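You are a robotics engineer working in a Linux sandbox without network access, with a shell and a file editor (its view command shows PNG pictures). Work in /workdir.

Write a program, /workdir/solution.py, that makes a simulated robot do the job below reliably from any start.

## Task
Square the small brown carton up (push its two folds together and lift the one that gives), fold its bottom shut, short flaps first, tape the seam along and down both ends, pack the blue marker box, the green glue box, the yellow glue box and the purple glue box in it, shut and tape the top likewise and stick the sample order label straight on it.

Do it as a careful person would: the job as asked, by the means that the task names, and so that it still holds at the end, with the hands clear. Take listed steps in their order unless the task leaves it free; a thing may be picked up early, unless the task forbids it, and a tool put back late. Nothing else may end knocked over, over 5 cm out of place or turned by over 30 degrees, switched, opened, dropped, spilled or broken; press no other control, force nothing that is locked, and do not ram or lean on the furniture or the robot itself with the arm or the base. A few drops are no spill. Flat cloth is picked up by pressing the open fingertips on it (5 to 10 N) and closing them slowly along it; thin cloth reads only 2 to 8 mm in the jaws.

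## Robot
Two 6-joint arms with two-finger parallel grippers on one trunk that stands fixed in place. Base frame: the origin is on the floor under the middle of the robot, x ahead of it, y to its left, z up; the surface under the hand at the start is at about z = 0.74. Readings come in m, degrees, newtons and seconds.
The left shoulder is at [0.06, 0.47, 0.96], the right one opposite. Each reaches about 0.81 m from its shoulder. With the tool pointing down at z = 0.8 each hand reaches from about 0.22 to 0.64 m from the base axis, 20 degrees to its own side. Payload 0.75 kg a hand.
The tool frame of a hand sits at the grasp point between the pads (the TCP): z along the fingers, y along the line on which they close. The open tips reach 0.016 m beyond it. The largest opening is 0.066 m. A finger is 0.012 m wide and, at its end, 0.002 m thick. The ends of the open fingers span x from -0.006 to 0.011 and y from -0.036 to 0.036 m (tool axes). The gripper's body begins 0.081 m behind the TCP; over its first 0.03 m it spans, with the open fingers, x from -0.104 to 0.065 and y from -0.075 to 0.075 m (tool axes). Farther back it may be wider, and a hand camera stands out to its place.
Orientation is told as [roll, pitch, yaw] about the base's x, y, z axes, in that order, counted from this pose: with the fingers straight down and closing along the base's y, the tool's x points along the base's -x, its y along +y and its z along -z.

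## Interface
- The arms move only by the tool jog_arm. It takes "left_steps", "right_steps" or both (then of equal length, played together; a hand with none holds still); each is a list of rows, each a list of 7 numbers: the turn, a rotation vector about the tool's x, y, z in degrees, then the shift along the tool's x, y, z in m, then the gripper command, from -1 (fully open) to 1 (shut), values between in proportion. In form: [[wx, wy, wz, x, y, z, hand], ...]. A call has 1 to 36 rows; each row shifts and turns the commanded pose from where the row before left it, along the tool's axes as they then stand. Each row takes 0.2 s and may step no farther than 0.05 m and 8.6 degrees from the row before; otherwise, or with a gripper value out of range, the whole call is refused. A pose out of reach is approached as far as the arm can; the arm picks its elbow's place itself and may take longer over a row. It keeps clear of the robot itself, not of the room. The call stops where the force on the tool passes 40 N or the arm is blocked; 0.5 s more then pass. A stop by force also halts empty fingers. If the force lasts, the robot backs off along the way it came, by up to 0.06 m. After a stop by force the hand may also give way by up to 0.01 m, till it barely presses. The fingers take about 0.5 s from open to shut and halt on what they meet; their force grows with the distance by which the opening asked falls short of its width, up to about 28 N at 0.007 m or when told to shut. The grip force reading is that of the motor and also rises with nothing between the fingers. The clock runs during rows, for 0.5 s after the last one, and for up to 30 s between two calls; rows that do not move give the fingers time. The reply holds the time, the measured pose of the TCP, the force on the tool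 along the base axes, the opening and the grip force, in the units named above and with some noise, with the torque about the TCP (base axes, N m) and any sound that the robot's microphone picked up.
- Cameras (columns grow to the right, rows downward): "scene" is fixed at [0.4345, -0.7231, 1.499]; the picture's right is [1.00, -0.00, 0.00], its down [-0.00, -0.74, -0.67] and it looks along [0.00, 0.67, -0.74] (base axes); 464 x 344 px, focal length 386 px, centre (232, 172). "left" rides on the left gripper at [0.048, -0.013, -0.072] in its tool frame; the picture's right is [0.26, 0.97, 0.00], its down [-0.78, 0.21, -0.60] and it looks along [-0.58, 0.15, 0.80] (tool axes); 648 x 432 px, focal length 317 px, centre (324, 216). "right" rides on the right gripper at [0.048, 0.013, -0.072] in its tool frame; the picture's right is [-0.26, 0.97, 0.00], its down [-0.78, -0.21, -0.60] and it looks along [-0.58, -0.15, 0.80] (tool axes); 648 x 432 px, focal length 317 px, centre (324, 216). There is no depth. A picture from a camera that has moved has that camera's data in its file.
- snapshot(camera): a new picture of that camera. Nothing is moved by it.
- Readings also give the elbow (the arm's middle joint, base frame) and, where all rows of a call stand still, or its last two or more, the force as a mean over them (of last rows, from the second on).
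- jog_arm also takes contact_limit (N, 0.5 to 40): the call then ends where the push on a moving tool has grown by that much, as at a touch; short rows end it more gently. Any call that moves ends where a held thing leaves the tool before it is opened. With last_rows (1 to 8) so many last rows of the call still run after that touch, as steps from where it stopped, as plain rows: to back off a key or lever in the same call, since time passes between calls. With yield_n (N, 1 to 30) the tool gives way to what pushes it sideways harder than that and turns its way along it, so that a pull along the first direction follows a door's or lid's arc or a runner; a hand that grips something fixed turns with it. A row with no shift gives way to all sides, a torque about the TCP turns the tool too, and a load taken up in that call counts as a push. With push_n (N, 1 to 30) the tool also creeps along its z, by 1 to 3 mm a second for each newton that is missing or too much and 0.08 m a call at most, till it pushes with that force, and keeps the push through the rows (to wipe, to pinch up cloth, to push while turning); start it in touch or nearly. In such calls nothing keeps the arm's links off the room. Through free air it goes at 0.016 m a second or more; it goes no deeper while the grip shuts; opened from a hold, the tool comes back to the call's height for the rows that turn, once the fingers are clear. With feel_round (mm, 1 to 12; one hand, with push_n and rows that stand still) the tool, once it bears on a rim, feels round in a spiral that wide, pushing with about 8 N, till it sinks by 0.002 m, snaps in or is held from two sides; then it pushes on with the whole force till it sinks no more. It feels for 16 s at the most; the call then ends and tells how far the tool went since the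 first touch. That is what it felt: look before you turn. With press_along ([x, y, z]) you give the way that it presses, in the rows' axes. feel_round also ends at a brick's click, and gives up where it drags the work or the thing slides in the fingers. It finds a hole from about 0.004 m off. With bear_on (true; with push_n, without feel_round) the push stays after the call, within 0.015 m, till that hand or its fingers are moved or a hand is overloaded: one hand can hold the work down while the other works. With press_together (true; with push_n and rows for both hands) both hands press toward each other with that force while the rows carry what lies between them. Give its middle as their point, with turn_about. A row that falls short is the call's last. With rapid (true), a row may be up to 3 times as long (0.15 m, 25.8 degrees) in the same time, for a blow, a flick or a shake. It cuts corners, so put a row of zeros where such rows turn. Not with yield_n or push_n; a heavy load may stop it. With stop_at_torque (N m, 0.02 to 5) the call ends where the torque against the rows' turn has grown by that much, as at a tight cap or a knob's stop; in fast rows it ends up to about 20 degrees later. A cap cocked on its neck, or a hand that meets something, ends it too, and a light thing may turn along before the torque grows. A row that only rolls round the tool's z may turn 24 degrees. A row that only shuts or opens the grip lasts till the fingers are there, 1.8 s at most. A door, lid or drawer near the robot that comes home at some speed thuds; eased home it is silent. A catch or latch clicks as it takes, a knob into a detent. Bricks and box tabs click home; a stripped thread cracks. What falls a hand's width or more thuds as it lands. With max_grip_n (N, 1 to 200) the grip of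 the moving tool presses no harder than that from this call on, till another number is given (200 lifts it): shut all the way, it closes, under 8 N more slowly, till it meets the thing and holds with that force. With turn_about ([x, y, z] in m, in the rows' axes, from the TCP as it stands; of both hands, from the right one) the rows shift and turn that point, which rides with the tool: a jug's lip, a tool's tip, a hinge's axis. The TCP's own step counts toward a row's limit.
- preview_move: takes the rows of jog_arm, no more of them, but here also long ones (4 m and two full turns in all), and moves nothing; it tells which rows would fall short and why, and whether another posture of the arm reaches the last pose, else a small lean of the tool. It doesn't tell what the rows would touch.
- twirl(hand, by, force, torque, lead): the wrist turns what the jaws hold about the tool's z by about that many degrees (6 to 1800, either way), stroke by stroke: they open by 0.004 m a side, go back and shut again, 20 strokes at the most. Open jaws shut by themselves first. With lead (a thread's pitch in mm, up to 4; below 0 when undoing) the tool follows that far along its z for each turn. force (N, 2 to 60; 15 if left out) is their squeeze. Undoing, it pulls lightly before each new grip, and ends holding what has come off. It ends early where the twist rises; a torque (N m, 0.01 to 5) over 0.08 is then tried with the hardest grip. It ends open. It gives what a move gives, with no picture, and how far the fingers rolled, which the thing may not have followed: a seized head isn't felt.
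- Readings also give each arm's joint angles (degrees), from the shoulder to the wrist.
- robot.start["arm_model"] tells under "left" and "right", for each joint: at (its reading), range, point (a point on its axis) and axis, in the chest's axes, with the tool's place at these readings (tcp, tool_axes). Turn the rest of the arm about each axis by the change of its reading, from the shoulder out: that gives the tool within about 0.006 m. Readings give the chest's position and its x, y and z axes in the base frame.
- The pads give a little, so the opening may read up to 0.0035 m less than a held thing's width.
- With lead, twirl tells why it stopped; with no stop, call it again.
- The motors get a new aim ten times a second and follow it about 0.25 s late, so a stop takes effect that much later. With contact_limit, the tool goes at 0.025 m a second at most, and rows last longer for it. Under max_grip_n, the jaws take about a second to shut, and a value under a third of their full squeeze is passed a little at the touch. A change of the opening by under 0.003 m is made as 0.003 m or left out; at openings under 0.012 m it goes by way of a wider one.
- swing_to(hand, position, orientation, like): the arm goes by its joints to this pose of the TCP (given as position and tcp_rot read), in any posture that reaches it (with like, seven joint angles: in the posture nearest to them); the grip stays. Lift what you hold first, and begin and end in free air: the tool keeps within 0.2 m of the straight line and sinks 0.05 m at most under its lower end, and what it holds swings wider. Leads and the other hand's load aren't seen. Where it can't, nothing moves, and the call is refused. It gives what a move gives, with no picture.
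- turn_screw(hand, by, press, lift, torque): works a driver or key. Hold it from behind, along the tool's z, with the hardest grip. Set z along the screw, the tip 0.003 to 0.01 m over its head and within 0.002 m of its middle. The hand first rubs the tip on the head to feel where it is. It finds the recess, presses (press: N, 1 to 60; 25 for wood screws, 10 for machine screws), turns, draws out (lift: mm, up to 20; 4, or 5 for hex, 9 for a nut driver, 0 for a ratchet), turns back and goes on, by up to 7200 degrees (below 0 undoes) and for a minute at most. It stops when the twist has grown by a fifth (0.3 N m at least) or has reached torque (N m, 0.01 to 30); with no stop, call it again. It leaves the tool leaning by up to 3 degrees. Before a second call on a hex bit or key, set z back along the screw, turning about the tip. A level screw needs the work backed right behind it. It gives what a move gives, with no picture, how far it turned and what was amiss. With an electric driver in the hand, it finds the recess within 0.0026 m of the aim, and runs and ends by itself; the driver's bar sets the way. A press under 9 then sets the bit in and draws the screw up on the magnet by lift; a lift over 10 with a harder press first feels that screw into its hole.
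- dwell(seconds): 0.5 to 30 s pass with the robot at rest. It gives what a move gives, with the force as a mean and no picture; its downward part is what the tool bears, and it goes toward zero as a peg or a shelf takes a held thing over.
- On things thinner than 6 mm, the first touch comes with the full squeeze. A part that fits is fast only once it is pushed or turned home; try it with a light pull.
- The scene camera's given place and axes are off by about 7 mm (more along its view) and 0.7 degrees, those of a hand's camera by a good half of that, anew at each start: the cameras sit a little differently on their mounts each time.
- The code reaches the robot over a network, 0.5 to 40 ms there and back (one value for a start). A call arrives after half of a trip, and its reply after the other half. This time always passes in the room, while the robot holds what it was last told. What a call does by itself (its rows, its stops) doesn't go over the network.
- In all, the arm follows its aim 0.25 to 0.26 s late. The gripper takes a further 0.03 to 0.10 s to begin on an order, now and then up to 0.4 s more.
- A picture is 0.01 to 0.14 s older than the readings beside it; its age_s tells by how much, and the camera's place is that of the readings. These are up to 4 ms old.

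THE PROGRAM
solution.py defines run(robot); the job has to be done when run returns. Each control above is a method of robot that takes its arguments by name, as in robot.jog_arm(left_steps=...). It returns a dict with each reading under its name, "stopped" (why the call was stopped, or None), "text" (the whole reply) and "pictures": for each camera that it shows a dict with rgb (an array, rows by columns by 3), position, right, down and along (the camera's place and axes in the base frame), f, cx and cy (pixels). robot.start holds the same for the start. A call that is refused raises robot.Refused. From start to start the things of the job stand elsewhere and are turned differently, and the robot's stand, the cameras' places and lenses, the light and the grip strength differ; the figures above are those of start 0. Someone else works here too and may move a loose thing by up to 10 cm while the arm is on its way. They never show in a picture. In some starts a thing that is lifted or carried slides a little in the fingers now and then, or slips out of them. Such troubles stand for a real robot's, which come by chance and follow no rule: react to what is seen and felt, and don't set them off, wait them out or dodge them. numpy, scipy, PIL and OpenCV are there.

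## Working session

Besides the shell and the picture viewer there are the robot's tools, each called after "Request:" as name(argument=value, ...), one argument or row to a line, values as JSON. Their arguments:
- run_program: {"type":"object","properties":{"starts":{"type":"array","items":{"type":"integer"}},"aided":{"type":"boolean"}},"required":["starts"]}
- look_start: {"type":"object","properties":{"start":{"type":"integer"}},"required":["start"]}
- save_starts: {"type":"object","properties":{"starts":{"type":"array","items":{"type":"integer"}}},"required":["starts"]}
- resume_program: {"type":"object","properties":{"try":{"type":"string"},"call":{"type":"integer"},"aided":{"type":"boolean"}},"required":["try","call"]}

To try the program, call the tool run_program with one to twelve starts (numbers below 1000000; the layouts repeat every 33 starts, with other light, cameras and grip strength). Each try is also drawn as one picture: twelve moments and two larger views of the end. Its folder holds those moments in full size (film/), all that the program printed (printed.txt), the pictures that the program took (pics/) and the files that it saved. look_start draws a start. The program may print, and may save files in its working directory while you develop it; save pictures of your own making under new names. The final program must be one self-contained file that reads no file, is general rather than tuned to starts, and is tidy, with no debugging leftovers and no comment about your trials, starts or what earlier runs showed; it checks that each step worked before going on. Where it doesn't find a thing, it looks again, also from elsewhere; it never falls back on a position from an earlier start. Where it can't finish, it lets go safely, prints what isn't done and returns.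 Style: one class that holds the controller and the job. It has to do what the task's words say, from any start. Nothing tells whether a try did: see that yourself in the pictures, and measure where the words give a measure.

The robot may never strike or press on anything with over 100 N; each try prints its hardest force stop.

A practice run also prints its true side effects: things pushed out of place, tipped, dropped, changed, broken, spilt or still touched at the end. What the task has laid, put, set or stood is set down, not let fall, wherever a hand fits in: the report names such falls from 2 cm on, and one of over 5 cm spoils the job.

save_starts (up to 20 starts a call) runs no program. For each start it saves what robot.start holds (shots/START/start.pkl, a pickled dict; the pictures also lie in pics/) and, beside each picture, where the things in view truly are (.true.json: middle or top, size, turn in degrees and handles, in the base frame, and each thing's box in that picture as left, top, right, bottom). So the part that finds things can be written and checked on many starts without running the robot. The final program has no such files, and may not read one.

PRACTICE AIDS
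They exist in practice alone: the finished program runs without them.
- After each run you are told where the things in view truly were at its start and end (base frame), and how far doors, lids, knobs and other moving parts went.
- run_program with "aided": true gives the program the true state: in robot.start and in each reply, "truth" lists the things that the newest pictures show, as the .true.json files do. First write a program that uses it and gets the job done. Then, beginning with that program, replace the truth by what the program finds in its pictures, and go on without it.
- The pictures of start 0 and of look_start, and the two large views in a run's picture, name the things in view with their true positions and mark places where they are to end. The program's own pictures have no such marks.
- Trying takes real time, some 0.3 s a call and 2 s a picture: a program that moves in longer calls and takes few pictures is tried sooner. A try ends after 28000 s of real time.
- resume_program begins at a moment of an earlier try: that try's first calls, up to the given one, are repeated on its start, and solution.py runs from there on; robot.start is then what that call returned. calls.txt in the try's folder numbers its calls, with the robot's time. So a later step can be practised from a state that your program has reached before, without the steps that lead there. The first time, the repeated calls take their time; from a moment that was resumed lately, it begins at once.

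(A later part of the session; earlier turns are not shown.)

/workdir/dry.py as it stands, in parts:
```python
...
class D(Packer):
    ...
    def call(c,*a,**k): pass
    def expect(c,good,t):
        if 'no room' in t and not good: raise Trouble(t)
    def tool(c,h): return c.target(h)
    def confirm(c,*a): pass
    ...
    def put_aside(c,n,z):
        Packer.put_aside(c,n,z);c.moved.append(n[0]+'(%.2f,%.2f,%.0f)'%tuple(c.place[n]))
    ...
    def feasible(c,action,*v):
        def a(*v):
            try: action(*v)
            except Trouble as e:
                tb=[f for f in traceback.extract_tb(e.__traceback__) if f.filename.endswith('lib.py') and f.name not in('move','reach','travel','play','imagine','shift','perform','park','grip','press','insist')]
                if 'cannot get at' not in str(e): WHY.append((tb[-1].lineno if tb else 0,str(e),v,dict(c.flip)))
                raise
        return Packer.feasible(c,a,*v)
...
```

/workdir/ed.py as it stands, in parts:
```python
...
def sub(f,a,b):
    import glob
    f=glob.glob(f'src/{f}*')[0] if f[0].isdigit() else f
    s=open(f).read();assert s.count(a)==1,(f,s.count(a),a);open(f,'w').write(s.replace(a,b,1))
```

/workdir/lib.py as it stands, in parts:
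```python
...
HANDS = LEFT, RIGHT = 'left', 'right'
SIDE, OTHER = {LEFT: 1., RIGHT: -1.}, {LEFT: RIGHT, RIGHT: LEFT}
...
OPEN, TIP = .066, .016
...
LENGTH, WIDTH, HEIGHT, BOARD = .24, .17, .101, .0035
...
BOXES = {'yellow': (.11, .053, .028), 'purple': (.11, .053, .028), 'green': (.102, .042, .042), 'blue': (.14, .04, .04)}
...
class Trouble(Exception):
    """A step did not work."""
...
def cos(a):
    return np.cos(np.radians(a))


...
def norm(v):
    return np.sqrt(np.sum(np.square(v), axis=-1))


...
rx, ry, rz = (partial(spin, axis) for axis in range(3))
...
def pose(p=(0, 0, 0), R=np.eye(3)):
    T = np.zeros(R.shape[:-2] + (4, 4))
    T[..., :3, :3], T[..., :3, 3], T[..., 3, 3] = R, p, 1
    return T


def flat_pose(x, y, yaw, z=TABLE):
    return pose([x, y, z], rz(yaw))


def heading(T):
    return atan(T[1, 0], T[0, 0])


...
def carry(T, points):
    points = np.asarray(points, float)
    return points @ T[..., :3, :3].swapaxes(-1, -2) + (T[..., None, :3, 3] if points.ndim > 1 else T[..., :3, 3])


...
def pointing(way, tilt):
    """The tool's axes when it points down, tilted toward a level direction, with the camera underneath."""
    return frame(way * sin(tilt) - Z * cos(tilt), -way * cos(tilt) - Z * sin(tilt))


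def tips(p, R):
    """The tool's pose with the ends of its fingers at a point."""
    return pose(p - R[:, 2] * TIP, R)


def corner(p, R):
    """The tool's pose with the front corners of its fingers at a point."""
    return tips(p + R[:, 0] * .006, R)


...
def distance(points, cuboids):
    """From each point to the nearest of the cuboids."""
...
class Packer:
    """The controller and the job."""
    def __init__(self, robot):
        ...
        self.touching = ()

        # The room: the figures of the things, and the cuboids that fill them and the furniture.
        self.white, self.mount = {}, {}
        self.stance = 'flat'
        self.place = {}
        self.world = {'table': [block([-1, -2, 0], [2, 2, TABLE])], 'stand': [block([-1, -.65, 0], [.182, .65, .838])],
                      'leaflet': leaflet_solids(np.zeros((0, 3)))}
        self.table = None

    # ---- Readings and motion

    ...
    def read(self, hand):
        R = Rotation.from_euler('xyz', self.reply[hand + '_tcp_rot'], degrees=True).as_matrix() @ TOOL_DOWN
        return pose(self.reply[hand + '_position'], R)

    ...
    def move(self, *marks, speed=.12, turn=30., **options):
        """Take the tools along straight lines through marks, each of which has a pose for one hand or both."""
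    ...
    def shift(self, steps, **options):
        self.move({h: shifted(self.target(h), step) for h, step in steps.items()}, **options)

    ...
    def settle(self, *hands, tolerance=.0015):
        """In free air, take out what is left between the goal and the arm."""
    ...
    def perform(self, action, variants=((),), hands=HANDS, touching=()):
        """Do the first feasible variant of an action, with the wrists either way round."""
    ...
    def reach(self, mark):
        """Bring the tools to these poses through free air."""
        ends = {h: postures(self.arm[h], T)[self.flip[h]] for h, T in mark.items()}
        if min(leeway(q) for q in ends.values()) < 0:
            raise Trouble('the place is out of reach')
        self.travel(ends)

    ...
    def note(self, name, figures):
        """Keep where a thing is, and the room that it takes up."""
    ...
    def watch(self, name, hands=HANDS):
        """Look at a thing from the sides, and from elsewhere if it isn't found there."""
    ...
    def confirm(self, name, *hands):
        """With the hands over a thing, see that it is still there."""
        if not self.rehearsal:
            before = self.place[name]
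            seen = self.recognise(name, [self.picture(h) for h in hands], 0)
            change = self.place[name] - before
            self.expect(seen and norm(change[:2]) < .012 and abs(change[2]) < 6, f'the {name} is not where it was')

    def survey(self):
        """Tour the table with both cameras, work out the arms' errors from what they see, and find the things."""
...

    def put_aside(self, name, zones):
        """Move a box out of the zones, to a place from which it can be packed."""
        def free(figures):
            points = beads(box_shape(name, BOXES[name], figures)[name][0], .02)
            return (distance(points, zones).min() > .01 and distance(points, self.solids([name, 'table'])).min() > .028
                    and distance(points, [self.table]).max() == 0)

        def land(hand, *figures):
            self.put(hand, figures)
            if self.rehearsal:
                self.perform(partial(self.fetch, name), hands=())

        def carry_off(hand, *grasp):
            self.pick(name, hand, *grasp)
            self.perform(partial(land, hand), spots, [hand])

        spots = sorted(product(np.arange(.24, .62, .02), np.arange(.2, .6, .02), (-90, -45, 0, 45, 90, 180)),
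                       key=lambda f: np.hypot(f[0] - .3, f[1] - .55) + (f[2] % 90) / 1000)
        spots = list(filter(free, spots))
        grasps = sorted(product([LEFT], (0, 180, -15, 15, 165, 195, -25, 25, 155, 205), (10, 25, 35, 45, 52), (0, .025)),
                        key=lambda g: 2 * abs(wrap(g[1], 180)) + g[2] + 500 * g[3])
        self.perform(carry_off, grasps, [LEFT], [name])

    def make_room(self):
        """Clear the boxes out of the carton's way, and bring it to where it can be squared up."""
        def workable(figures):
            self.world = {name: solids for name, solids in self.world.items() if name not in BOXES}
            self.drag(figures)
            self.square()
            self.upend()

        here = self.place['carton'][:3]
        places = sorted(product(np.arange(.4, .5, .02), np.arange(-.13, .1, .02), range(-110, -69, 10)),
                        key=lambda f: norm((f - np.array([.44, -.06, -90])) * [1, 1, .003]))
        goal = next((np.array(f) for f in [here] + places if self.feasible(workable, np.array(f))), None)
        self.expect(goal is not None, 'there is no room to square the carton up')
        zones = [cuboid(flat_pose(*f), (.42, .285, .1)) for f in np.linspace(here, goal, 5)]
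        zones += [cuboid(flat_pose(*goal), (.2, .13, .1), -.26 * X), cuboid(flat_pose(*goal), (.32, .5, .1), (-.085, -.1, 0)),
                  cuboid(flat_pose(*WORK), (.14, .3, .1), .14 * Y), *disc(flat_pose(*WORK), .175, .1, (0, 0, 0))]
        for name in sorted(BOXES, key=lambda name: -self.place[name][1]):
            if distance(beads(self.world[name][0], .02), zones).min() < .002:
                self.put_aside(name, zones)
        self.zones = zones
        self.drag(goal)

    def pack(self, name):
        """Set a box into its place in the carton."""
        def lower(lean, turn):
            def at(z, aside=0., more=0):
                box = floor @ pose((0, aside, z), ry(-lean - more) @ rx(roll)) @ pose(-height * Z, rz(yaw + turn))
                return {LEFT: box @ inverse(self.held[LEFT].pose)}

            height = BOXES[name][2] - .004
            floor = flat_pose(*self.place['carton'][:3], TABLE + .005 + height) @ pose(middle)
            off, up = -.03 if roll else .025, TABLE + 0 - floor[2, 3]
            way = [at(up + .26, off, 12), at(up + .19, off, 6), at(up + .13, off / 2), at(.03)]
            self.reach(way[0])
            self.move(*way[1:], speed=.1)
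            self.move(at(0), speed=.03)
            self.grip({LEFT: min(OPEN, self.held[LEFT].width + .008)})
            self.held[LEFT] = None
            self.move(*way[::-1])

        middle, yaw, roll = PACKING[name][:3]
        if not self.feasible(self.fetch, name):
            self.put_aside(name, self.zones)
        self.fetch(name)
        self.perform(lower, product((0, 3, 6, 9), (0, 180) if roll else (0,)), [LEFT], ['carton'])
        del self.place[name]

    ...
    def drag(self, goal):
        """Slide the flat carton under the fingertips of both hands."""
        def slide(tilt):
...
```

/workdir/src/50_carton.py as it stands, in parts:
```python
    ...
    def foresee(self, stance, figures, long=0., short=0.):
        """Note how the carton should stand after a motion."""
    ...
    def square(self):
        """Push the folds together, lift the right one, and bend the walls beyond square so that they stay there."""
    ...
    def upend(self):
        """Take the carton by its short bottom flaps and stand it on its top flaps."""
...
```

```bash
cd /workdir && cat src/50_carton.py src/60_tape.py src/70_label.py src/80_job.py
```

```text
    # ---- The carton

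    def rim(self):
        """The middle of the upper end of the standing carton."""
        return carton_pose(self.stance, self.place['carton']) @ pose(HEIGHT / 2 * Z)

    def foresee(self, stance, figures, long=0., short=0.):
        """Note how the carton should stand after a motion."""
        self.stance = stance
        self.note('carton', [*figures[:3], 2 if stance == 'flat' else 90, long, short, long, short])
        if self.rehearsal:
            points = np.vstack([beads(part) for part in self.world['carton']])
            if distance(points, self.solids(('carton', 'table', 'stand'))).min() < .004:
                raise Trouble('the carton would touch something')

    def drag(self, goal):
        """Slide the flat carton under the fingertips of both hands."""
        def slide(tilt):
            def at(figures, z):
                points = {h: carry(flat_pose(*figures), (-.15 * SIDE[h], -.04, .011 + z)) for h in HANDS}
                return {h: tips(p, pointing(unit((p - SHOULDER[h]) * [1, 1, 0]), tilt)) for h, p in points.items()}

            self.gap = {h: .004 for h in HANDS}
            self.reach(at(self.place['carton'][:3], .06))
            self.confirm('carton', *HANDS)
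            way = np.linspace(self.place['carton'][:3], goal, 4)
            self.move(at(way[0], .001), speed=.06)
            self.press({h: -7 * Z for h in HANDS})
            self.move(*(at(figures, .001) for figures in way[1:]), speed=.04, turn=10)
            self.move(at(goal, .06), pushes={h: 0 * Z for h in HANDS})
            for figures in way[1:]:
                self.foresee('flat', figures)

        for _ in range(3):
            if norm((self.place['carton'][:3] - goal) * [1, 1, .003]) > .012:
                self.perform(slide, [(0,), (9,)], touching=['carton'])
                self.watch('carton')

    def square(self):
        """Push the folds together, lift the right one, and bend the walls beyond square so that they stay there."""
        def left(out, z, tilt=17):
            return {LEFT: T @ corner(np.array([-.206 - out, 0, z]), pointing(X, tilt))}

        def right(out, z):
            return {RIGHT: T @ corner(np.array([.206 + out, 0, z]), pointing(-X, 18))}

        def around(pivot, radius, angle, tilt):
            return {RIGHT: T @ corner((pivot, 0, BOARD) + radius * ry(-angle) @ X, pointing(-X, tilt))}

        def top(angle, z=0.):
            return {LEFT: T @ tips((-.145, 0, BOARD + z) + WIDTH * ry(-angle) @ X, pointing(X, 15))}

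        def action():
            nonlocal T
            T, self.gap = flat_pose(*self.place['carton'][:3]), {h: OPEN for h in HANDS}
            self.reach({**left(.012, .08), **right(.012, .08)})
            self.confirm('carton', *HANDS)
            T = flat_pose(*self.place['carton'][:3])
            self.move({**left(.012, .012), **right(.012, .0145)}, speed=.08)
            self.move(*({**left(out, .004), **right(out, .0065)} for out in (.012, .004)), speed=.03)
            self.settle(*HANDS, tolerance=.0007)
            self.move({**left(-.004, .004), **right(0, .0065)}, right(-.012, .0065), speed=.03)
            for angle, span, tilt in (4, .396, 22), (9, .39, 30), (12, .385, 35), (14, .378, 35), (16, .37, 35):
                self.move(around(-.206, span, angle, tilt), speed=.04)
                ends = [carry(self.tool(h), (-.006, 0, TIP)) for h in HANDS]
                if norm(ends[0] - ends[1]) < .395 and angle > 4:
                    break
            else:
                self.expect(False, 'the carton does not open')
            self.move(*({**around(.035, .16, angle, 30), **left(0, .001 + .012 * sin(tilt), tilt)}
                        for angle, tilt in ((45, 25), (55, 35), (65, 42), (75, 45), (82, 45))), speed=.05)
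            self.move(left(.1, .08, 45), left(.14, .2, 35), speed=.15)
            self.move(*(around(.035, .161, angle, 25) for angle in (90, 100)), {**around(.035, .161, 110, 25), **top(90, .06)},
                      {**around(.035, .161, 118, 25), **top(118, .06)}, speed=.1)
            self.move(top(118), top(129, -.002), speed=.05)
            self.shift({RIGHT: .06 * T[:3, 0] + .08 * Z})
            self.call('dwell', seconds=4)
            self.move(top(120), top(110), top(100), top(90), top(90, .05), speed=.08)
            self.foresee('lying', [*carry(T, -WIDTH / 2 * X)[:2], heading(T)])

        T = None
        self.perform(action, touching=['carton'])
        self.watch('carton')
        self.expect(abs(self.place['carton'][3] - 90) < 12, 'the carton is not square')

    def upend(self):
        """Take the carton by its short bottom flaps and stand it on its top flaps."""
        def action(lean, *end):
            def at(angle, lift=0., back=0.):
                start, share = self.place['carton'], angle / 90
                p = (1 - share) * carry(carton_pose('lying', start), .117 * Z)[:2] + share * np.array(end)
                T = flat_pose(*p, (1 - share) * start[2] - 90 * share, TABLE + .254 * sin(angle) + .0883 * cos(angle) + lift)
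                R = pointing(Y, 90 - lean)
                return {h: T @ pose(R=rx(-angle)) @ pose(-.1215 * SIDE[h] * X - back * R[:, 2], R) for h in HANDS}

            self.gap = {h: .04 for h in HANDS}
            self.reach(at(0, back=.07))
            self.confirm('carton', *HANDS)
            self.move(at(0, back=.04))
            self.settle(*HANDS)
            self.move(at(0), speed=.06)
            self.grip({h: 0 for h in HANDS})
            self.move(*(at(angle, .02) for angle in range(0, 91, 15)), speed=.1)
            self.move(at(90), speed=.04)
            self.grip({h: .03 for h in HANDS})
            self.shift({h: .04 * Z - .03 * X for h in HANDS})
            self.foresee('upended', [*end, -90])

        self.perform(action, product((27, 22, 32), (.385, .37), (0,)), touching=['carton'])
        self.watch('carton')

    def crease(self, goal=None):
        """Fold both short flaps in and pinch them against their walls. They may serve to turn the carton to a goal."""
        def action(*leans):
            def at(x, z, gap=OPEN):
                mark = {}
                for hand, lean in zip(HANDS, leans):
                    point = np.array([SIDE[hand] * (x - .1215 - gap / 2), lean / 400 - .02, z - BOARD])
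                    mark[hand] = self.rim() @ tips(point, pointing(Y, lean * np.interp(x, [-.05, .04], [2, 1])))
                return mark

            self.gap = {h: OPEN for h in HANDS}
            self.reach(at(-.05, .06))
            self.move(*(at(.055 * sin(a) - .004 * cos(a), .055 * cos(a) + .004 * sin(a)) for a in (-15, 0, 20, 40, 60, 80, 95)),
                      at(.05, -.022), speed=.06)
            self.insist(at(.005, -.022, .008), gaps={h: .008 for h in HANDS}, speed=.02, max_grip_n=200)
            self.grip({h: 0 for h in HANDS})
            self.call('dwell', seconds=3)
            start, marks = self.place['carton'], []
            for figures in np.linspace(start[:3], start[:3] if goal is None else goal, 5):
                self.foresee(self.stance, figures, start[4], 100)
                marks.append(at(.005, -.012, .008))
            if goal is not None:
                self.move(*marks, at(.005, -.02, .008), speed=.08)
            self.insist(at(.052, -.022), gaps={h: OPEN for h in HANDS}, speed=.03)
            self.move(at(.052, .02), at(-.03, .03))

        self.perform(action, product((0, 10), (18, 22)), touching=['carton'])
        self.watch('carton')

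    def insist(self, mark, **options):
        """A move in which the fingers may lose their touch with the work."""
        for _ in range(4):
            try:
                return self.move(mark, **options)
            except Trouble as trouble:
                if 'left the tool' not in str(trouble):
                    raise
        raise Trouble('the fingers keep losing their hold')

    def fold(self):
        """Fold both long flaps in at once, and hold them down till their creases have taken it."""
        def action(most):
            def at(a, z=0.):
                p = rx(a) @ (0, .002, .062) + (0, .0865, z + .002)
                tilt = np.interp(a, [0, 70], [20, most])
                return {h: self.rim() @ corner(p * (1, SIDE[h], 1), pointing(-SIDE[h] * Y, tilt)) for h in HANDS}

            first, self.gap = min(self.place['carton'][[4, 6]].min(), 0) - 18, {h: OPEN for h in HANDS}
            self.reach(at(first, .05))
            self.move(at(first))
            self.move(*(at(a) for a in np.linspace(first, 92, 9)[1:]), speed=.05)
            self.call('dwell', seconds=4)
            self.move(at(75), at(50), at(30), at(30, .04), speed=.08)
            self.foresee(self.stance, self.place['carton'], 52, 100)

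        self.perform(action, [(48,), (44,), (40,)], touching=['carton'])
        self.watch('carton')
        self.expect(self.place['carton'][[4, 6]].min() > 35, 'the long flaps do not stay in')

    def turn_over(self):
        """Clamp the carton by its long walls. The right hand rolls it over, with the left fingertips for a pivot."""
        def action(*goal):
            def at(angle, lift=0., out=0.):
                z = max(.106 * cos(angle), -.0845 * cos(angle)) + .1233 * abs(sin(angle)) + lift
                T = flat_pose(*(start + angle / 180 * (goal - start)), TABLE + z)
                down, dip = ry(angle) @ -Z, np.interp(angle, [0, 60, 120, 180], [7, 0, 0, -9])
                return {LEFT: T @ tips((.0883 + out) * Y, pointing(-Y, 81)),
                        RIGHT: T @ tips(-(.0883 + out) * Y, frame(Y * cos(dip) + down * sin(dip), -down) @ rz(12))}

            start, across, self.gap = self.place['carton'][:3], self.rim()[:3, 1], {LEFT: 0, RIGHT: OPEN}
            self.reach(at(0, .04, .035))
            self.move(at(0, 0, .02), at(0, 0, .006))
            self.settle(*HANDS)
            self.move(at(0), speed=.03)
            self.press({h: -14 * SIDE[h] * across for h in HANDS})
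            self.move(at(0, .02), speed=.04)
            self.move(*(at(angle, .02) for angle in range(15, 181, 15)), speed=.08, turn=25)
            self.move(at(180, -.001), speed=.03)
            self.press({h: 0 * Z for h in HANDS})
            self.move(at(180, 0, .025), at(180, .04, .035), speed=.05)
            self.foresee('upright', goal)

        self.perform(action, [WORK], touching=['carton'])
        self.watch('carton')

    def flare(self):
        """Bend the top flaps outward, so that there is room for the hand between them."""
        def action(side, half, flap, turns):
            def at(a, up=0., back=0.):
                return {h: self.rim() @ tips(SIDE[h] * side * (half + flap * sin(a) + .031 - back) + (flap * cos(a) - .018 + up) * Z, R)
                        for h, R in zip(HANDS, turns)}

            self.gap = {h: OPEN for h in HANDS}
            self.reach(at(0, .04, .015))
            self.move(at(0, 0, .015))
            self.move(at(0), at(12), at(25), at(38), speed=.05)
            self.call('dwell', seconds=3)
            self.move(at(15), at(15, .04))

        self.perform(partial(action, Y, .0865, LONG_FLAP), [([pointing(-X, -t)] * 2,) for t in (10, 18)], touching=['carton'])
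        self.foresee('upright', self.place['carton'], -19)
        self.perform(partial(action, -X, .1215, SHORT_FLAP), [([pointing(-Y, 0), pointing(Y, t)],) for t in (25, 32, 39)],
                     touching=['carton'])
        self.foresee('upright', self.place['carton'], -19, -19)
        self.watch('carton')

    # ---- The tape

    def take_gun(self):
        """Take the gun by its handle, at a slant at which the butt comes to rest on the hand."""
        def at(z):
            return {RIGHT: shifted(gun_pose(self.place['gun']) @ gun_grasp(50), z * Z)}

        self.gap[RIGHT] = .05
        self.reach(at(.07))
        self.confirm('gun', RIGHT)
        self.move(at(.04))
        self.settle(RIGHT)
        self.move(at(0), speed=.06)
        self.settle(RIGHT)
        self.grip({RIGHT: 0})
        self.expect(abs(self.opening(RIGHT) - .023) < .006, 'the gun is not in the fingers')
        self.hold_gun(inverse(gun_grasp(55)), bulk=False)
        del self.world['gun']
        self.move(at(.09), speed=.05)
        self.hold_gun(self.held[RIGHT].pose)

    def hold_gun(self, T, bulk=True):
        """Note how the gun sits in the hand. On its way up from its place or down to it, its bulk is known to fit."""
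        points = np.vstack([beads(solid) for solid in gun_solids(T)]) if bulk else carry(T, [(.02, 0, 0)])
        self.held[RIGHT] = SimpleNamespace(name='gun', pose=T, points=points, width=.024, mass=.4, tip=carry(T, ROLLER))

    def return_gun(self):
        low = gun_pose(self.place['gun']) @ inverse(self.held[RIGHT].pose)
        self.reach({RIGHT: shifted(low, .09 * Z)})
        self.hold_gun(self.held[RIGHT].pose, bulk=False)
        self.move({RIGHT: shifted(low, .012 * Z)})
        self.move({RIGHT: shifted(low, -.001 * Z)}, speed=.03)
        self.held[RIGHT] = None
        self.grip({RIGHT: .05})
        self.shift({RIGHT: .08 * Z})
        self.note('gun', self.place['gun'])

    def stroke(self):
        """Roll the tape up the far end, along the seam and down the near end, while the left hand holds the flaps."""
        def gun(x, z, rise, y=0.):
            R = np.column_stack([ry(rise) @ X, ry(rise) @ Z, -Y])
            return {RIGHT: top @ pose((x, y, z) - R @ ROLLER, R) @ inverse(self.held[RIGHT].pose)}

        def over(z, x=-.06, y=0.):
            return {LEFT: top @ tips(np.array([x, y, z]), pointing(X, 30))}

        def beside(z, y=.06):
            return {LEFT: top @ corner(np.array([.04, y, z]), pointing(-Y, 40))}

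        top, self.gap[LEFT] = self.rim() @ pose(.002 * Z), OPEN
        along = top[:3, 0]
        self.reach(over(.1))
        self.move(over(.004), speed=.05)
        self.press({LEFT: -18 * Z})
        self.foresee(self.stance, self.place['carton'], 90, 100)
        self.reach(gun(.165, -.035, 78, -.02))
        self.move(gun(.15, -.055, 80), speed=.08)
        self.settle(RIGHT)
        self.heard = ''
        self.move(gun(.135, -.055, 80), speed=.03)
        self.press({RIGHT: -9 * along})
        self.move(gun(.135, -.02, 78), gun(.135, 0, 76), speed=.03)
        self.move(gun(.133, .008, 74), gun(.125, .015, 72), speed=.03, pushes={RIGHT: -3 * Z})
        self.move(gun(.11, .012, 72), speed=.03, pushes={RIGHT: -9 * Z})
        self.move(gun(.065, .012, 72), speed=.04)
        self.move(over(.02, -.075), pushes={LEFT: 0 * Z})
        self.move(over(.04, -.09, .1), beside(.04, .1), beside(.02))
        self.move(beside(.002), speed=.04, pushes={LEFT: -15 * Z})
        self.move(gun(-.06, .012, 60), gun(-.118, .012, 50), speed=.05)
        self.move(gun(-.133, .009, 46), gun(-.142, 0, 43), gun(-.14, -.008, 42), speed=.03, pushes={RIGHT: 0 * Z})
        self.move(gun(-.135, -.012, 40), speed=.03, pushes={RIGHT: 9 * along})
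        self.move(gun(-.135, -.055, 38), speed=.03)
        self.move(gun(-.16, -.05, 45), speed=.04, pushes={RIGHT: 0 * Z})
        self.move(gun(-.175, 0, 55), gun(-.19, .04, 55, -.06), speed=.04)
        self.move(beside(.06), pushes={LEFT: 0 * Z})

    def tape(self):
        self.park(LEFT)
        if not self.held[RIGHT]:
            self.perform(self.take_gun, hands=[RIGHT], touching=['gun', 'table'])
        self.perform(self.stroke, touching=['carton'])
        self.park(LEFT)
        self.perform(self.return_gun, hands=[RIGHT], touching=['table'])
        self.watch('carton')
        self.expect(self.place['carton'][[4, 6]].min() > 75, 'the tape does not hold the flaps')

    # ---- The label

    def take_label(self, turn):
        """Pinch the end of the label that stands out from the feeder, and draw it off."""
        def at(x, z):
            T = flat_pose(*self.place['label'], FEEDER_TOP - .001)
            return {RIGHT: T @ tips(np.array([x, 0, z]), frame(ry(15) @ X, -turn * Y))}

        self.gap[RIGHT] = .024
        self.reach(at(-.085, .04))
        self.move(at(-.07, 0))
        self.settle(RIGHT)
        self.move(at(-.042, 0), speed=.04)
        self.settle(RIGHT)
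        self.grip({RIGHT: 0})
        sheet = inverse(self.tool(RIGHT)) @ flat_pose(*self.place['label'], FEEDER_TOP)
        self.held[RIGHT] = SimpleNamespace(name='label', pose=sheet, points=beads(cuboid(sheet, (*LABEL[:2], .05), -.01 * Z)),
                                           width=0, mass=0, tip=TIP * Z, turn=turn)
        del self.world['label']
        self.move(at(-.05, .01), at(-.07, .06), at(-.09, .1), speed=.06)

    def stick_label(self):
        """Lay the label on the right flap, far edge first, and rub it down with the left hand."""
        def lay(a, dip, z=0.):
            return {RIGHT: top @ tips((.057, 0, z) - .098 * ry(a) @ X, frame(ry(dip) @ X, -turn * Y))}

        def rub(x, z, y=0.):
            return {LEFT: top @ corner(np.array([x, y, z]), pointing(-Y, 50))}

        top, turn, self.gap[LEFT] = self.rim() @ pose((0, -.04, .002)), self.held[RIGHT].turn, .03
        self.reach(lay(38, 25, .04))
        self.settle(RIGHT)
        self.move(lay(38, 25), lay(28, 28), lay(18, 35), lay(9, 40), speed=.03)
        self.held[RIGHT] = None
        self.reach(rub(.03, .05, .08))
        self.move(rub(.03, .03), rub(.03, .001), speed=.05)
        self.press({LEFT: -8 * Z})
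        self.grip({RIGHT: .008})
        self.shift({RIGHT: -.025 * top[:3, 0] + .004 * Z}, speed=.03)
        self.shift({RIGHT: top[:3, :3] @ (-.02, -.1, .06)}, speed=.06)
        self.move(rub(-.035, .001), speed=.04)
        self.move(rub(-.035, .06, .05), pushes={LEFT: 0 * Z})

    def label(self):
        def action(turn):
            self.take_label(turn)
            self.perform(self.stick_label, touching=['carton'])

        self.park(LEFT)
        self.watch('label', [RIGHT])
        self.perform(action, [(1,), (-1,)], [RIGHT], ['label', 'feeder'])

    # ---- The job

    def steps(self):
        return {'look over the table': self.survey,
                'make room': self.make_room,
                'square the carton up': self.square,
                'stand it on its top': self.upend,
                'fold the short bottom flaps': partial(self.crease, WORK),
                'fold the long bottom flaps': self.fold,
                'tape the bottom': self.tape,
                'turn the carton over': self.turn_over,
                'spread the top flaps': self.flare,
                **{f'pack the {name} box': partial(self.pack, name) for name in BOXES},
                'fold the short top flaps': self.crease,
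                'fold the long top flaps': self.fold,
                'tape the top': self.tape,
                'stick the label on': self.label,
                'take the hands away': partial(self.park, *HANDS)}

    def attempt(self, title, step):
        step()

    def work(self):
        for title, step in self.steps().items():
            self.attempt(title, step)
```

```bash
cd /workdir && cat dev.py mk.py
```

```text
import pickle,base64,traceback,time
np.set_printoptions(precision=3,suppress=True,linewidth=200)
_out=open('out.txt','w')
def print(*a): _out.write(' '.join(str(x) for x in a)+'\n');_out.flush()
def I(v): return '('+','.join(str(int(round(x))) for x in v)+')'
LOG=SimpleNamespace(n=0,T={},states={},views=[],step=0,calls=[],film=[])
def true_place(T,n,stance):
    try:
        if n=='carton':
            P={k[19:]:t for k,t in T.items() if k.startswith('small brown carton')};t=P['']
            if stance=='flat': return np.r_[(np.array(t['centre'])+rz(t['yaw'])@X*.085)[:2],t['yaw']]
            W={k:np.array(P[k+' wall']['centre']) for k in('left','right','back') if k+' wall' in P};o=np.array(t['centre'])
            if 'back' in W: return np.r_[((o+W['back'])/2)[:2],t['yaw']]
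            return None
        t=[T[k] for k in T if {'label':'order label','gun':'tape gun','blue':'blue marker'}.get(n,n) in k][0]
        return np.r_[t['centre'][:2],t['yaw']+(90 if n=='label' else 0)]
    except (KeyError,IndexError): return None
class Dev(Packer):
    def call(s,name,**a):
        if s.rehearsal: return None
        r=Packer.call(s,name,**a);LOG.n+=1
        if name=='snapshot': LOG.now={t['name']:t for t in r.get('truth',[])};LOG.T.update(LOG.now)
        LOG.calls.append((LOG.n,name,{k:v for k,v in s.reply.items() if k not in('pictures','text','truth')},dict(s.goal)))
        if r.get('stopped'): print('STOP',LOG.n,r['stopped'][:110])
        h=[l[:60] for l in r['text'].split('\n') if l.startswith('heard')]
        if h: print('   ',LOG.n,*h)
        return r
    def picture(s,hand):
        v=Packer.picture(s,hand)
        if LOG.step or KEEP: LOG.views.append(dict(vars(v),odds={},rgb=cv2.imencode('.png',v.rgb)[1],n=LOG.n,step=LOG.step,truth=LOG.now,tool={h:s.tool(h) for h in HANDS},place=dict(s.place),stance=s.stance,held=dict(s.held)))
        return v
    def recognise(s,name,views,within):
        b=s.place.get(name);ok=Packer.recognise(s,name,views,within);f=s.place.get(name);t=true_place(LOG.T,name,s.stance)
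        if LOG.step or not ok: print('  see',LOG.n,name,'' if ok else 'NOT',*([] if f is None else [I(np.r_[f[:2]*1e3,f[2:]]),'' if b is None else 'moved'+I(np.r_[(f-b)[:2]*1e3,f[2]-b[2]]),'' if t is None else 'err'+I(np.r_[(f[:2]-t[:2])*1e3,wrap(f[2]-t[2],180)])]),'%.2f %d'%(LOG.fit.share,LOG.fit.count))
        return ok
    def cstr(s):
        o=''
        for t in sorted(LOG.now.values(),key=lambda t:t['name']):
            n=t['name']
            if n=='small brown carton': o=f"B{I(np.array(t['centre'])*1e3)} y{t['yaw']:.0f} t{t['tilt']} "+o
            elif 'now' in t and (abs(t['now'])>2.5) and 'back wall' not in n and 'right wall' not in n: o+=''.join(w[0] for w in n.split()[3:] if w!='flap').upper()+f"{t['now']:.0f} "
        return o
    def tell(s,tag='',hands=HANDS,snap=True):
        if s.rehearsal: return
        if snap: LOG.film.append((LOG.n+1,LOG.step,cv2.imencode('.jpg',s.call('snapshot',camera='scene')['pictures']['scene']['rgb'])[1]))
        o=f'[{LOG.n}] {tag} '
        for h in hands: o+=f"{h[0].upper()}{I(s.tool(h)[:3,3]*1e3)} e{I((s.tool(h)-s.target(h))[:3,3]*1e3)} F{I(s.reply[h+'_ft_force'])} g{s.opening(h)*1e3:.0f}| "
        print(o+(s.cstr() if snap else ''))
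    def move(s,*marks,**o):
        try: Packer.move(s,*marks,**o)
        finally:
            if LOG.step in VERBOSE and not s.rehearsal: s.tell('',[h for h in HANDS if any(h in m for m in marks)])
    def feasible(s,action,*v):
        return Packer.feasible(s,action,*v)
    def perform(s,action,variants=((),),hands=HANDS,touching=()):
        def told(*v):
            if not s.rehearsal: print('  do',getattr(action,'__name__',None) or action.func.__name__,str([x if isinstance(x,(str,int)) else round(float(x),3) for x in v if np.isscalar(x)]),[s.flip[h] for h in hands])
            return action(*v)
        return Packer.perform(s,told,variants,hands,touching)
    def attempt(s,title,step):
        k=list(s.steps()).index(title)
        if k<FIRST: return
        if k>LAST: raise KeyboardInterrupt
        LOG.step=k;LOG.states[k]=(LOG.n,pickle.dumps({k:v for k,v in vars(s).items() if k not in('robot','reply')}),pickle.dumps(LOG.T))
        print(f'== {k} {title} n{LOG.n} t{s.reply["time"]:.0f}')
        try: Packer.attempt(s,title,step)
        finally:
            if FILM: s.tell('end',[])
_fit=fit
def fit(*a,**k):
    LOG.fit=_fit(*a,**k);return LOG.fit
def run(robot):
    c=Dev(robot)
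    if STATE:
        n,st,T=pickle.loads(base64.b64decode(STATE));LOG.n=n;vars(c).update(pickle.loads(st));LOG.T=pickle.loads(T)
    try: job(c)
    except KeyboardInterrupt: pass
    except Exception: print(traceback.format_exc()[-900:])
    finally:
        print('time',c.reply['time'],'calls',LOG.n);pickle.dump(vars(LOG),open('log.pkl','wb'))
def job(c): c.work()
"""mk.py final | lib | dev [from=RUN:STEP] [last=K] [v=K,K] [ex=FILE] [film=0] [keep=1]"""
import sys,pickle,base64,glob
src=''.join(open(f).read() for f in sorted(glob.glob('/workdir/src/[0-8]*.py')))
if sys.argv[1]=='final':
    open('/workdir/solution.py','w').write(src+open('/workdir/src/99_run.py').read());sys.exit()
open('/workdir/lib.py','w').write(src)
if sys.argv[1]=='lib': sys.exit()
o=dict(a.split('=') for a in sys.argv[2:]);st=None;first=0
if 'from' in o:
    r,k=o['from'].split(':');first=int(k);d=glob.glob(f'/workdir/runs/{r}*' if '_' not in r else f'/workdir/runs/{r}')[0]
    e=pickle.load(open(d+'/log.pkl','rb'))['states'][first];st=base64.b64encode(pickle.dumps(e));print('resume',d,'call',e[0])
open('/workdir/solution.py','w').write(src+open('/workdir/dev.py').read()+f"STATE={st!r}\nFIRST,LAST,VERBOSE,FILM,KEEP={first},{o.get('last',99)},[{o.get('v','')}],{o.get('film',1)},{o.get('keep',0)}\n"+(open(o['ex']).read() if 'ex' in o else ''))
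```

```bash
cd /workdir && cat ed.py dry.py && python3 - <<'E'
import re
s=open('src/50_carton.py').read()
a=s.index('    def square(self):');b=s.index('    def upend(self):')
s=s[:a]+'''    def square(self):
        """Push the folds together, lift the right one, and bend the walls beyond square so that they stay there."""
        def left(out, z=0., tilt=40):
            return {LEFT: T @ tips(np.array([-.2425 - out, 0, floor[LEFT] + z + .0015]), pointing(X, tilt) @ rz(turn))}

        def right(radius, angle, tilt=32, z=0., pivot=0.):
            return {RIGHT: T @ corner((pivot, 0, floor[RIGHT] + BOARD + z) + radius * ry(-angle) @ X, pointing(-X, tilt))}

        def top(angle, z=0.):
            return {LEFT: T @ tips((-.18, 0, BOARD + z) + WIDTH * ry(-angle) @ X, pointing(X, 15))}

        def span():
            return norm(carry(self.tool(LEFT), TIP * Z) - carry(self.tool(RIGHT), (-.006, 0, TIP)))

        def action(way):
            nonlocal turn
            turn, self.gap = way, {LEFT: 0, RIGHT: OPEN}
            self.reach({**left(.014, .07), **right(.187, shear, z=.07)})
            self.confirm('carton', *HANDS)
            self.move({**left(.014, .008), **right(.187, 2, z=.008)}, speed=.08)
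            self.move({**left(.014, -.005), **right(.187, 2, z=-.006)}, speed=.02)
            for hand, low in (LEFT, left(.014)), (RIGHT, right(.187, 2, z=-.001)):
                floor[hand] = self.tool(hand)[2, 3] - low[hand][2, 3]
            self.move({**left(.014, .008), **right(.187, shear, z=.008)}, speed=.04)
            self.move(*({**left(out), **right(.171 + out, shear, tilt, z)} for out in (.012, .004)), speed=.03)
            self.settle(*HANDS, tolerance=.0007)
            self.move({**left(-.002), **right(.171, shear, tilt, z)}, right(.157, shear, tilt, z), speed=.03)
            if shear < 12:
                shut = span()
                for angle, radius in (4.5, .394), (8, .39), (11, .385), (12, .376):
                    self.move(right(radius, angle, 34, pivot=-.241), speed=.04)
                    if span() < shut - .005:
                        break
                else:
                    self.move(right(.4, 7, pivot=-.241), right(.165, 6), right(.19, 4), left(.015, .01), speed=.04)
                    self.expect(False, 'the carton does not open')
            self.move(*(right(.16, angle, 30) for angle in range(32, 83, 10) if angle > shear), speed=.05)
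            self.move(left(.1, .08), left(.14, .2), speed=.15)
            self.move(right(.161, 90, 25), right(.161, 100, 25), right(.161, 110, 25), right(.161, 118, 25), speed=.1)
            self.reach(top(118, .06))
            self.move(top(118), top(129, -.002), speed=.05)
            self.shift({RIGHT: .06 * T[:3, 0] + .08 * Z})
            self.call('dwell', seconds=4)
            self.move(top(120), top(110), top(100), top(90), top(90, .05), speed=.08)
            self.foresee('lying', [*carry(T, -LENGTH / 2 * X)[:2], heading(T)])

        shear, turn, floor = self.place['carton'][3], 0, {h: 0. for h in HANDS}
        T = flat_pose(*self.place['carton'][:3]) @ pose((LENGTH - WIDTH * cos(shear)) / 2 * X)
        z, tilt = ((-.0003, 32), (-.0018, 26), (.0012, 32))[self.tries % 3]
        self.perform(action, [(90,), (-90,)], touching=['carton', 'table'])
        self.watch('carton')
        self.expect(abs(self.place['carton'][3] - 90) < 12, 'the carton is not square')

'''+s[b:]
open('src/50_carton.py','w').write(s)
E
```

```text
import os
os.chdir('/workdir')
def sub(f,a,b):
    import glob
    f=glob.glob(f'src/{f}*')[0] if f[0].isdigit() else f
    s=open(f).read();assert s.count(a)==1,(f,s.count(a),a);open(f,'w').write(s.replace(a,b,1))
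"""kinematic dry run of the whole job on layouts; everything goes as foreseen"""
import lib,sys,json,glob,pickle,time,traceback,os
from lib import *
np.set_printoptions(precision=3,suppress=True,linewidth=220)
def layout(s):
    T={}
    for f in glob.glob(f'shots/{s}/pics/*.true.json'):
        for t in json.load(open(f))['things']: T[t['name']]=t
    for f in glob.glob(f'runs/065_start{s}/views.pkl'): T.update(pickle.load(open(f,'rb'))[1])
    if os.path.exists('layouts.pkl'): T.update(pickle.load(open('layouts.pkl','rb')).get(s,{}).get('T',{}))
    return T
from t_v import truth
class D(Packer):
    def __init__(c,s):
        Packer.__init__(c,SimpleNamespace(start={h+k:v for h in HANDS for k,v in(('_tcp_rot',[0,0,0]),('_position',[0,0,0]),('_joint angles',[0]*7),('_finger_gap',0))}))
        c.goal={h:REST for h in HANDS};T=layout(s);c.why={};c.adrift={h:False for h in HANDS};c.moved=[]
        c.mount={h:pose([.048,-.013*SIDE[h],-.072],frame([-.58,.15*SIDE[h],.8],[.26*SIDE[h],.97,0])) for h in HANDS}
        for n in('carton','gun','label',*BOXES):
            try: f=truth(T,n)
            except (IndexError,KeyError):
                if n!='gun': raise Trouble('no '+n)
                f=np.array([.45,-.58,0])
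            if n in('label','gun'): f[2]=wrap(f[2],180)
            c.note(n,np.r_[f,FLAT[3:]] if n=='carton' else f)
        P=np.vstack([np.vstack(c.world[n]) for n in c.world if n in c.place and n!='gun'])
        dy=np.clip(c.place['carton'][1]+.085,-.1,.12)
        c.table=block([P[:,0].min()-.03,-.7,0],[.8,max(P[:,1].max()+.01,.47),1]);c.world['leaflet']=[cuboid(flat_pose(max(.62,c.place['carton'][0]+.25),0,0)@pose(R=ry(35)),(.03,.5,.34),(.01,0,.17))]
        L=pickle.load(open('layouts.pkl','rb')).get(s) if os.path.exists('layouts.pkl') else None
        if os.path.exists(f'/tmp/sv{s}.pkl'): L=pickle.load(open(f'/tmp/sv{s}.pkl','rb'))
        if L: c.table=L['table'];c.world['leaflet']=L['world']['leaflet']
    def survey(c): pass
    def call(c,*a,**k): pass
    def expect(c,good,t):
        if 'no room' in t and not good: raise Trouble(t)
    def tool(c,h): return c.target(h)
    def confirm(c,*a): pass
    def picture(c,h): pass
    def recognise(c,*a): return True
    def put_aside(c,n,z):
        Packer.put_aside(c,n,z);c.moved.append(n[0]+'(%.2f,%.2f,%.0f)'%tuple(c.place[n]))
    def play(c,paths,hold=1,gaps=None,pushes=None,**o):
        if c.rehearsal: return c.imagine(paths,gaps or {})
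        c.gap.update(gaps or {})
        for h in paths: c.goal[h]=paths[h][-1]
    def joints(c,h): return getattr(c,'goal',{h:REST})[h]
    def imagine(c,paths,gaps):
        try: Packer.imagine(c,paths,gaps)
        except Trouble as e:
            x=''
            for h in paths:
                q=np.array(paths[h])
                if h in str(e) and 'limits' in str(e): x=str(np.round(q[np.minimum(leeway(q)-2.5,np.abs(q[:,4])-10).argmin()]))
                if h in str(e) and 'touch' in str(e):
                    ce,r=c.body(h,q);x=str({n:(round(d.min(),3),int(d.min(0).argmin())-len(r)) for n in c.world if n not in c.touching for d in [distance(ce,c.world[n])-r] if d.min()<.001})
            raise Trouble(str(e)+' '+x)
    def feasible(c,action,*v):
        def a(*v):
            try: action(*v)
            except Trouble as e:
                tb=[f for f in traceback.extract_tb(e.__traceback__) if f.filename.endswith('lib.py') and f.name not in('move','reach','travel','play','imagine','shift','perform','park','grip','press','insist')]
                if 'cannot get at' not in str(e): WHY.append((tb[-1].lineno if tb else 0,str(e),v,dict(c.flip)))
                raise
        return Packer.feasible(c,a,*v)
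WHY=[]
SRC=open('lib.py').read().split('\n')
def go(s,verbose=6,start=None,stop=None):
    t0=time.time()
    try: c=D(s)
    except Trouble as e: return f'{s} {e}'
    o=f'{s:2d} '
    for title,step in c.steps().items():
        WHY.clear();f0=c.place['carton'][:3]
        try: step()
        except Trouble as e:
            o+=f'{c.moved} FAIL {title}: {e}';seen=set()
            for l,w,v,fl in sorted(WHY,key=lambda w:-w[0]):
                if (l,w[:22]) not in seen and len(seen)<verbose: seen.add((l,w[:22]));o+=f'\n      {SRC[l-1].strip()[:70]} | {w} {list(fl.values())}'
            return o
        if title=='make room': o+=f"{f0}->{c.place['carton'][:3]} "
    return o+' '.join(c.moved)+' ok %.0fs'%(time.time()-t0)
if __name__=='__main__':
    from multiprocessing import Pool
    S=[int(a) for a in sys.argv[1:]] or range(33)
    with Pool(2) as p:
        for o in p.imap(partial(go,verbose=6 if len(S)<4 else 2),S): print(o,flush=True)
```

```bash
cd /workdir && python3 - <<'E'
from ed import *
sub('50','''            self.move(right(.161, 90, 25), right(.161, 100, 25), right(.161, 110, 25), right(.161, 118, 25), speed=.1)
            self.reach(top(118, .06))
''','''            self.move(right(.161, 90, 25), right(.161, 100, 25), {**right(.161, 110, 25), **top(90, .06)},
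                      {**right(.161, 118, 25), **top(118, .06)}, speed=.1)
''')
sub('50','pointing(X, 15))}','pointing(X, 15) @ rz(turn))}')
sub('50','''        def left(out, z=0., tilt=40):
            return {LEFT: T @ tips(np.array([-.2425 - out, 0, floor[LEFT] + z + .0015]), pointing(X, tilt) @ rz(turn))}''','''        def left(out, z=0.):
            return {LEFT: T @ tips(np.array([-.2425 - out, 0, floor[LEFT] + z + .0015]), pointing(X, 40) @ rz(turn))}''')
sub('50','''            for hand, low in (LEFT, left(.014)), (RIGHT, right(.187, 2, z=-.001)):
                floor[hand] = self.tool(hand)[2, 3] - low[hand][2, 3]
''','''            for hand, low in {**left(.014), **right(.187, 2, z=-.001)}.items():
                floor[hand] = 0 if self.rehearsal else self.tool(hand)[2, 3] - low[2, 3]
''')
sub('10','''        self.heard = ''
        self.random''','''        self.heard = ''
        self.tries = 0
        self.random''')
sub('10','''        self.table = None
''','''        self.table = None
        self.zones = []
''')
sub('30','''            change = self.place[name] - before
''','''            change = self.place[name] - before
            if name == 'carton':
                self.note(name, before)
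''')
# drag
sub('50','''        def slide(tilt):
            def at(figures, z):
                points = {h: carry(flat_pose(*figures), (-.15 * SIDE[h], -.04, .011 + z)) for h in HANDS}''','''        def slide(across, tilt):
            def at(figures, z):
                points = {h: carry(flat_pose(*figures), (-.15 * SIDE[h], across, .011 + z)) for h in HANDS}''')
sub('50','''        for _ in range(3):
            if norm((self.place['carton'][:3] - goal) * [1, 1, .003]) > .012:
                self.perform(slide, [(0,), (9,)], touching=['carton'])
                self.watch('carton')
''','''        self.perform(slide, product((-.04, 0, .04), (0, 9)), touching=['carton'])
        self.watch('carton')
''')
sub('40','''            self.drag(figures)
            self.square()''','''            if np.any(figures != self.place['carton'][:3]):
                self.drag(figures)
            self.square()''')
sub('40','''        self.zones = zones
        self.drag(goal)
''','''        self.zones = zones
        for _ in range(4):
            here = self.place['carton'][:3]
            if norm((here - goal) * [1, 1, .003]) < .02 and self.feasible(workable, here):
                return
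            self.drag(goal + np.clip(goal - here, [-.008, -.008, -1], [.008, .008, 1]))
        raise Trouble('the carton does not slide into place')
''')
sub('40','self.put_aside(name, zones)\n        self.zones = zones','self.put_aside(name)')
sub('40','''        for name in sorted(BOXES, key''','''        self.zones = zones
        for name in sorted(BOXES, key''')
sub('40','def put_aside(self, name, zones):','def put_aside(self, name):')
sub('40','distance(points, zones).min() > .01','distance(points, self.zones).min() > .01')
sub('40','self.put_aside(name, self.zones)','self.put_aside(name)')
sub('dry.py','''    def put_aside(c,n,z):
        Packer.put_aside(c,n,z)''','''    def put_aside(c,n):
        Packer.put_aside(c,n)''')
E
python3 mk.py lib && OMP_NUM_THREADS=1 python3 dry.py 26 && python3 mk.py dev from=066:2 last=4 v=2
```

```text
26 [  0.49  -0.13 -84.  ]->[  0.45  -0.06 -91.  ] y(0.38,0.46,-90) g(0.36,0.46,-90) b(0.36,0.44,-90) ok 10s
resume /workdir/runs/066_start26 call 86
```

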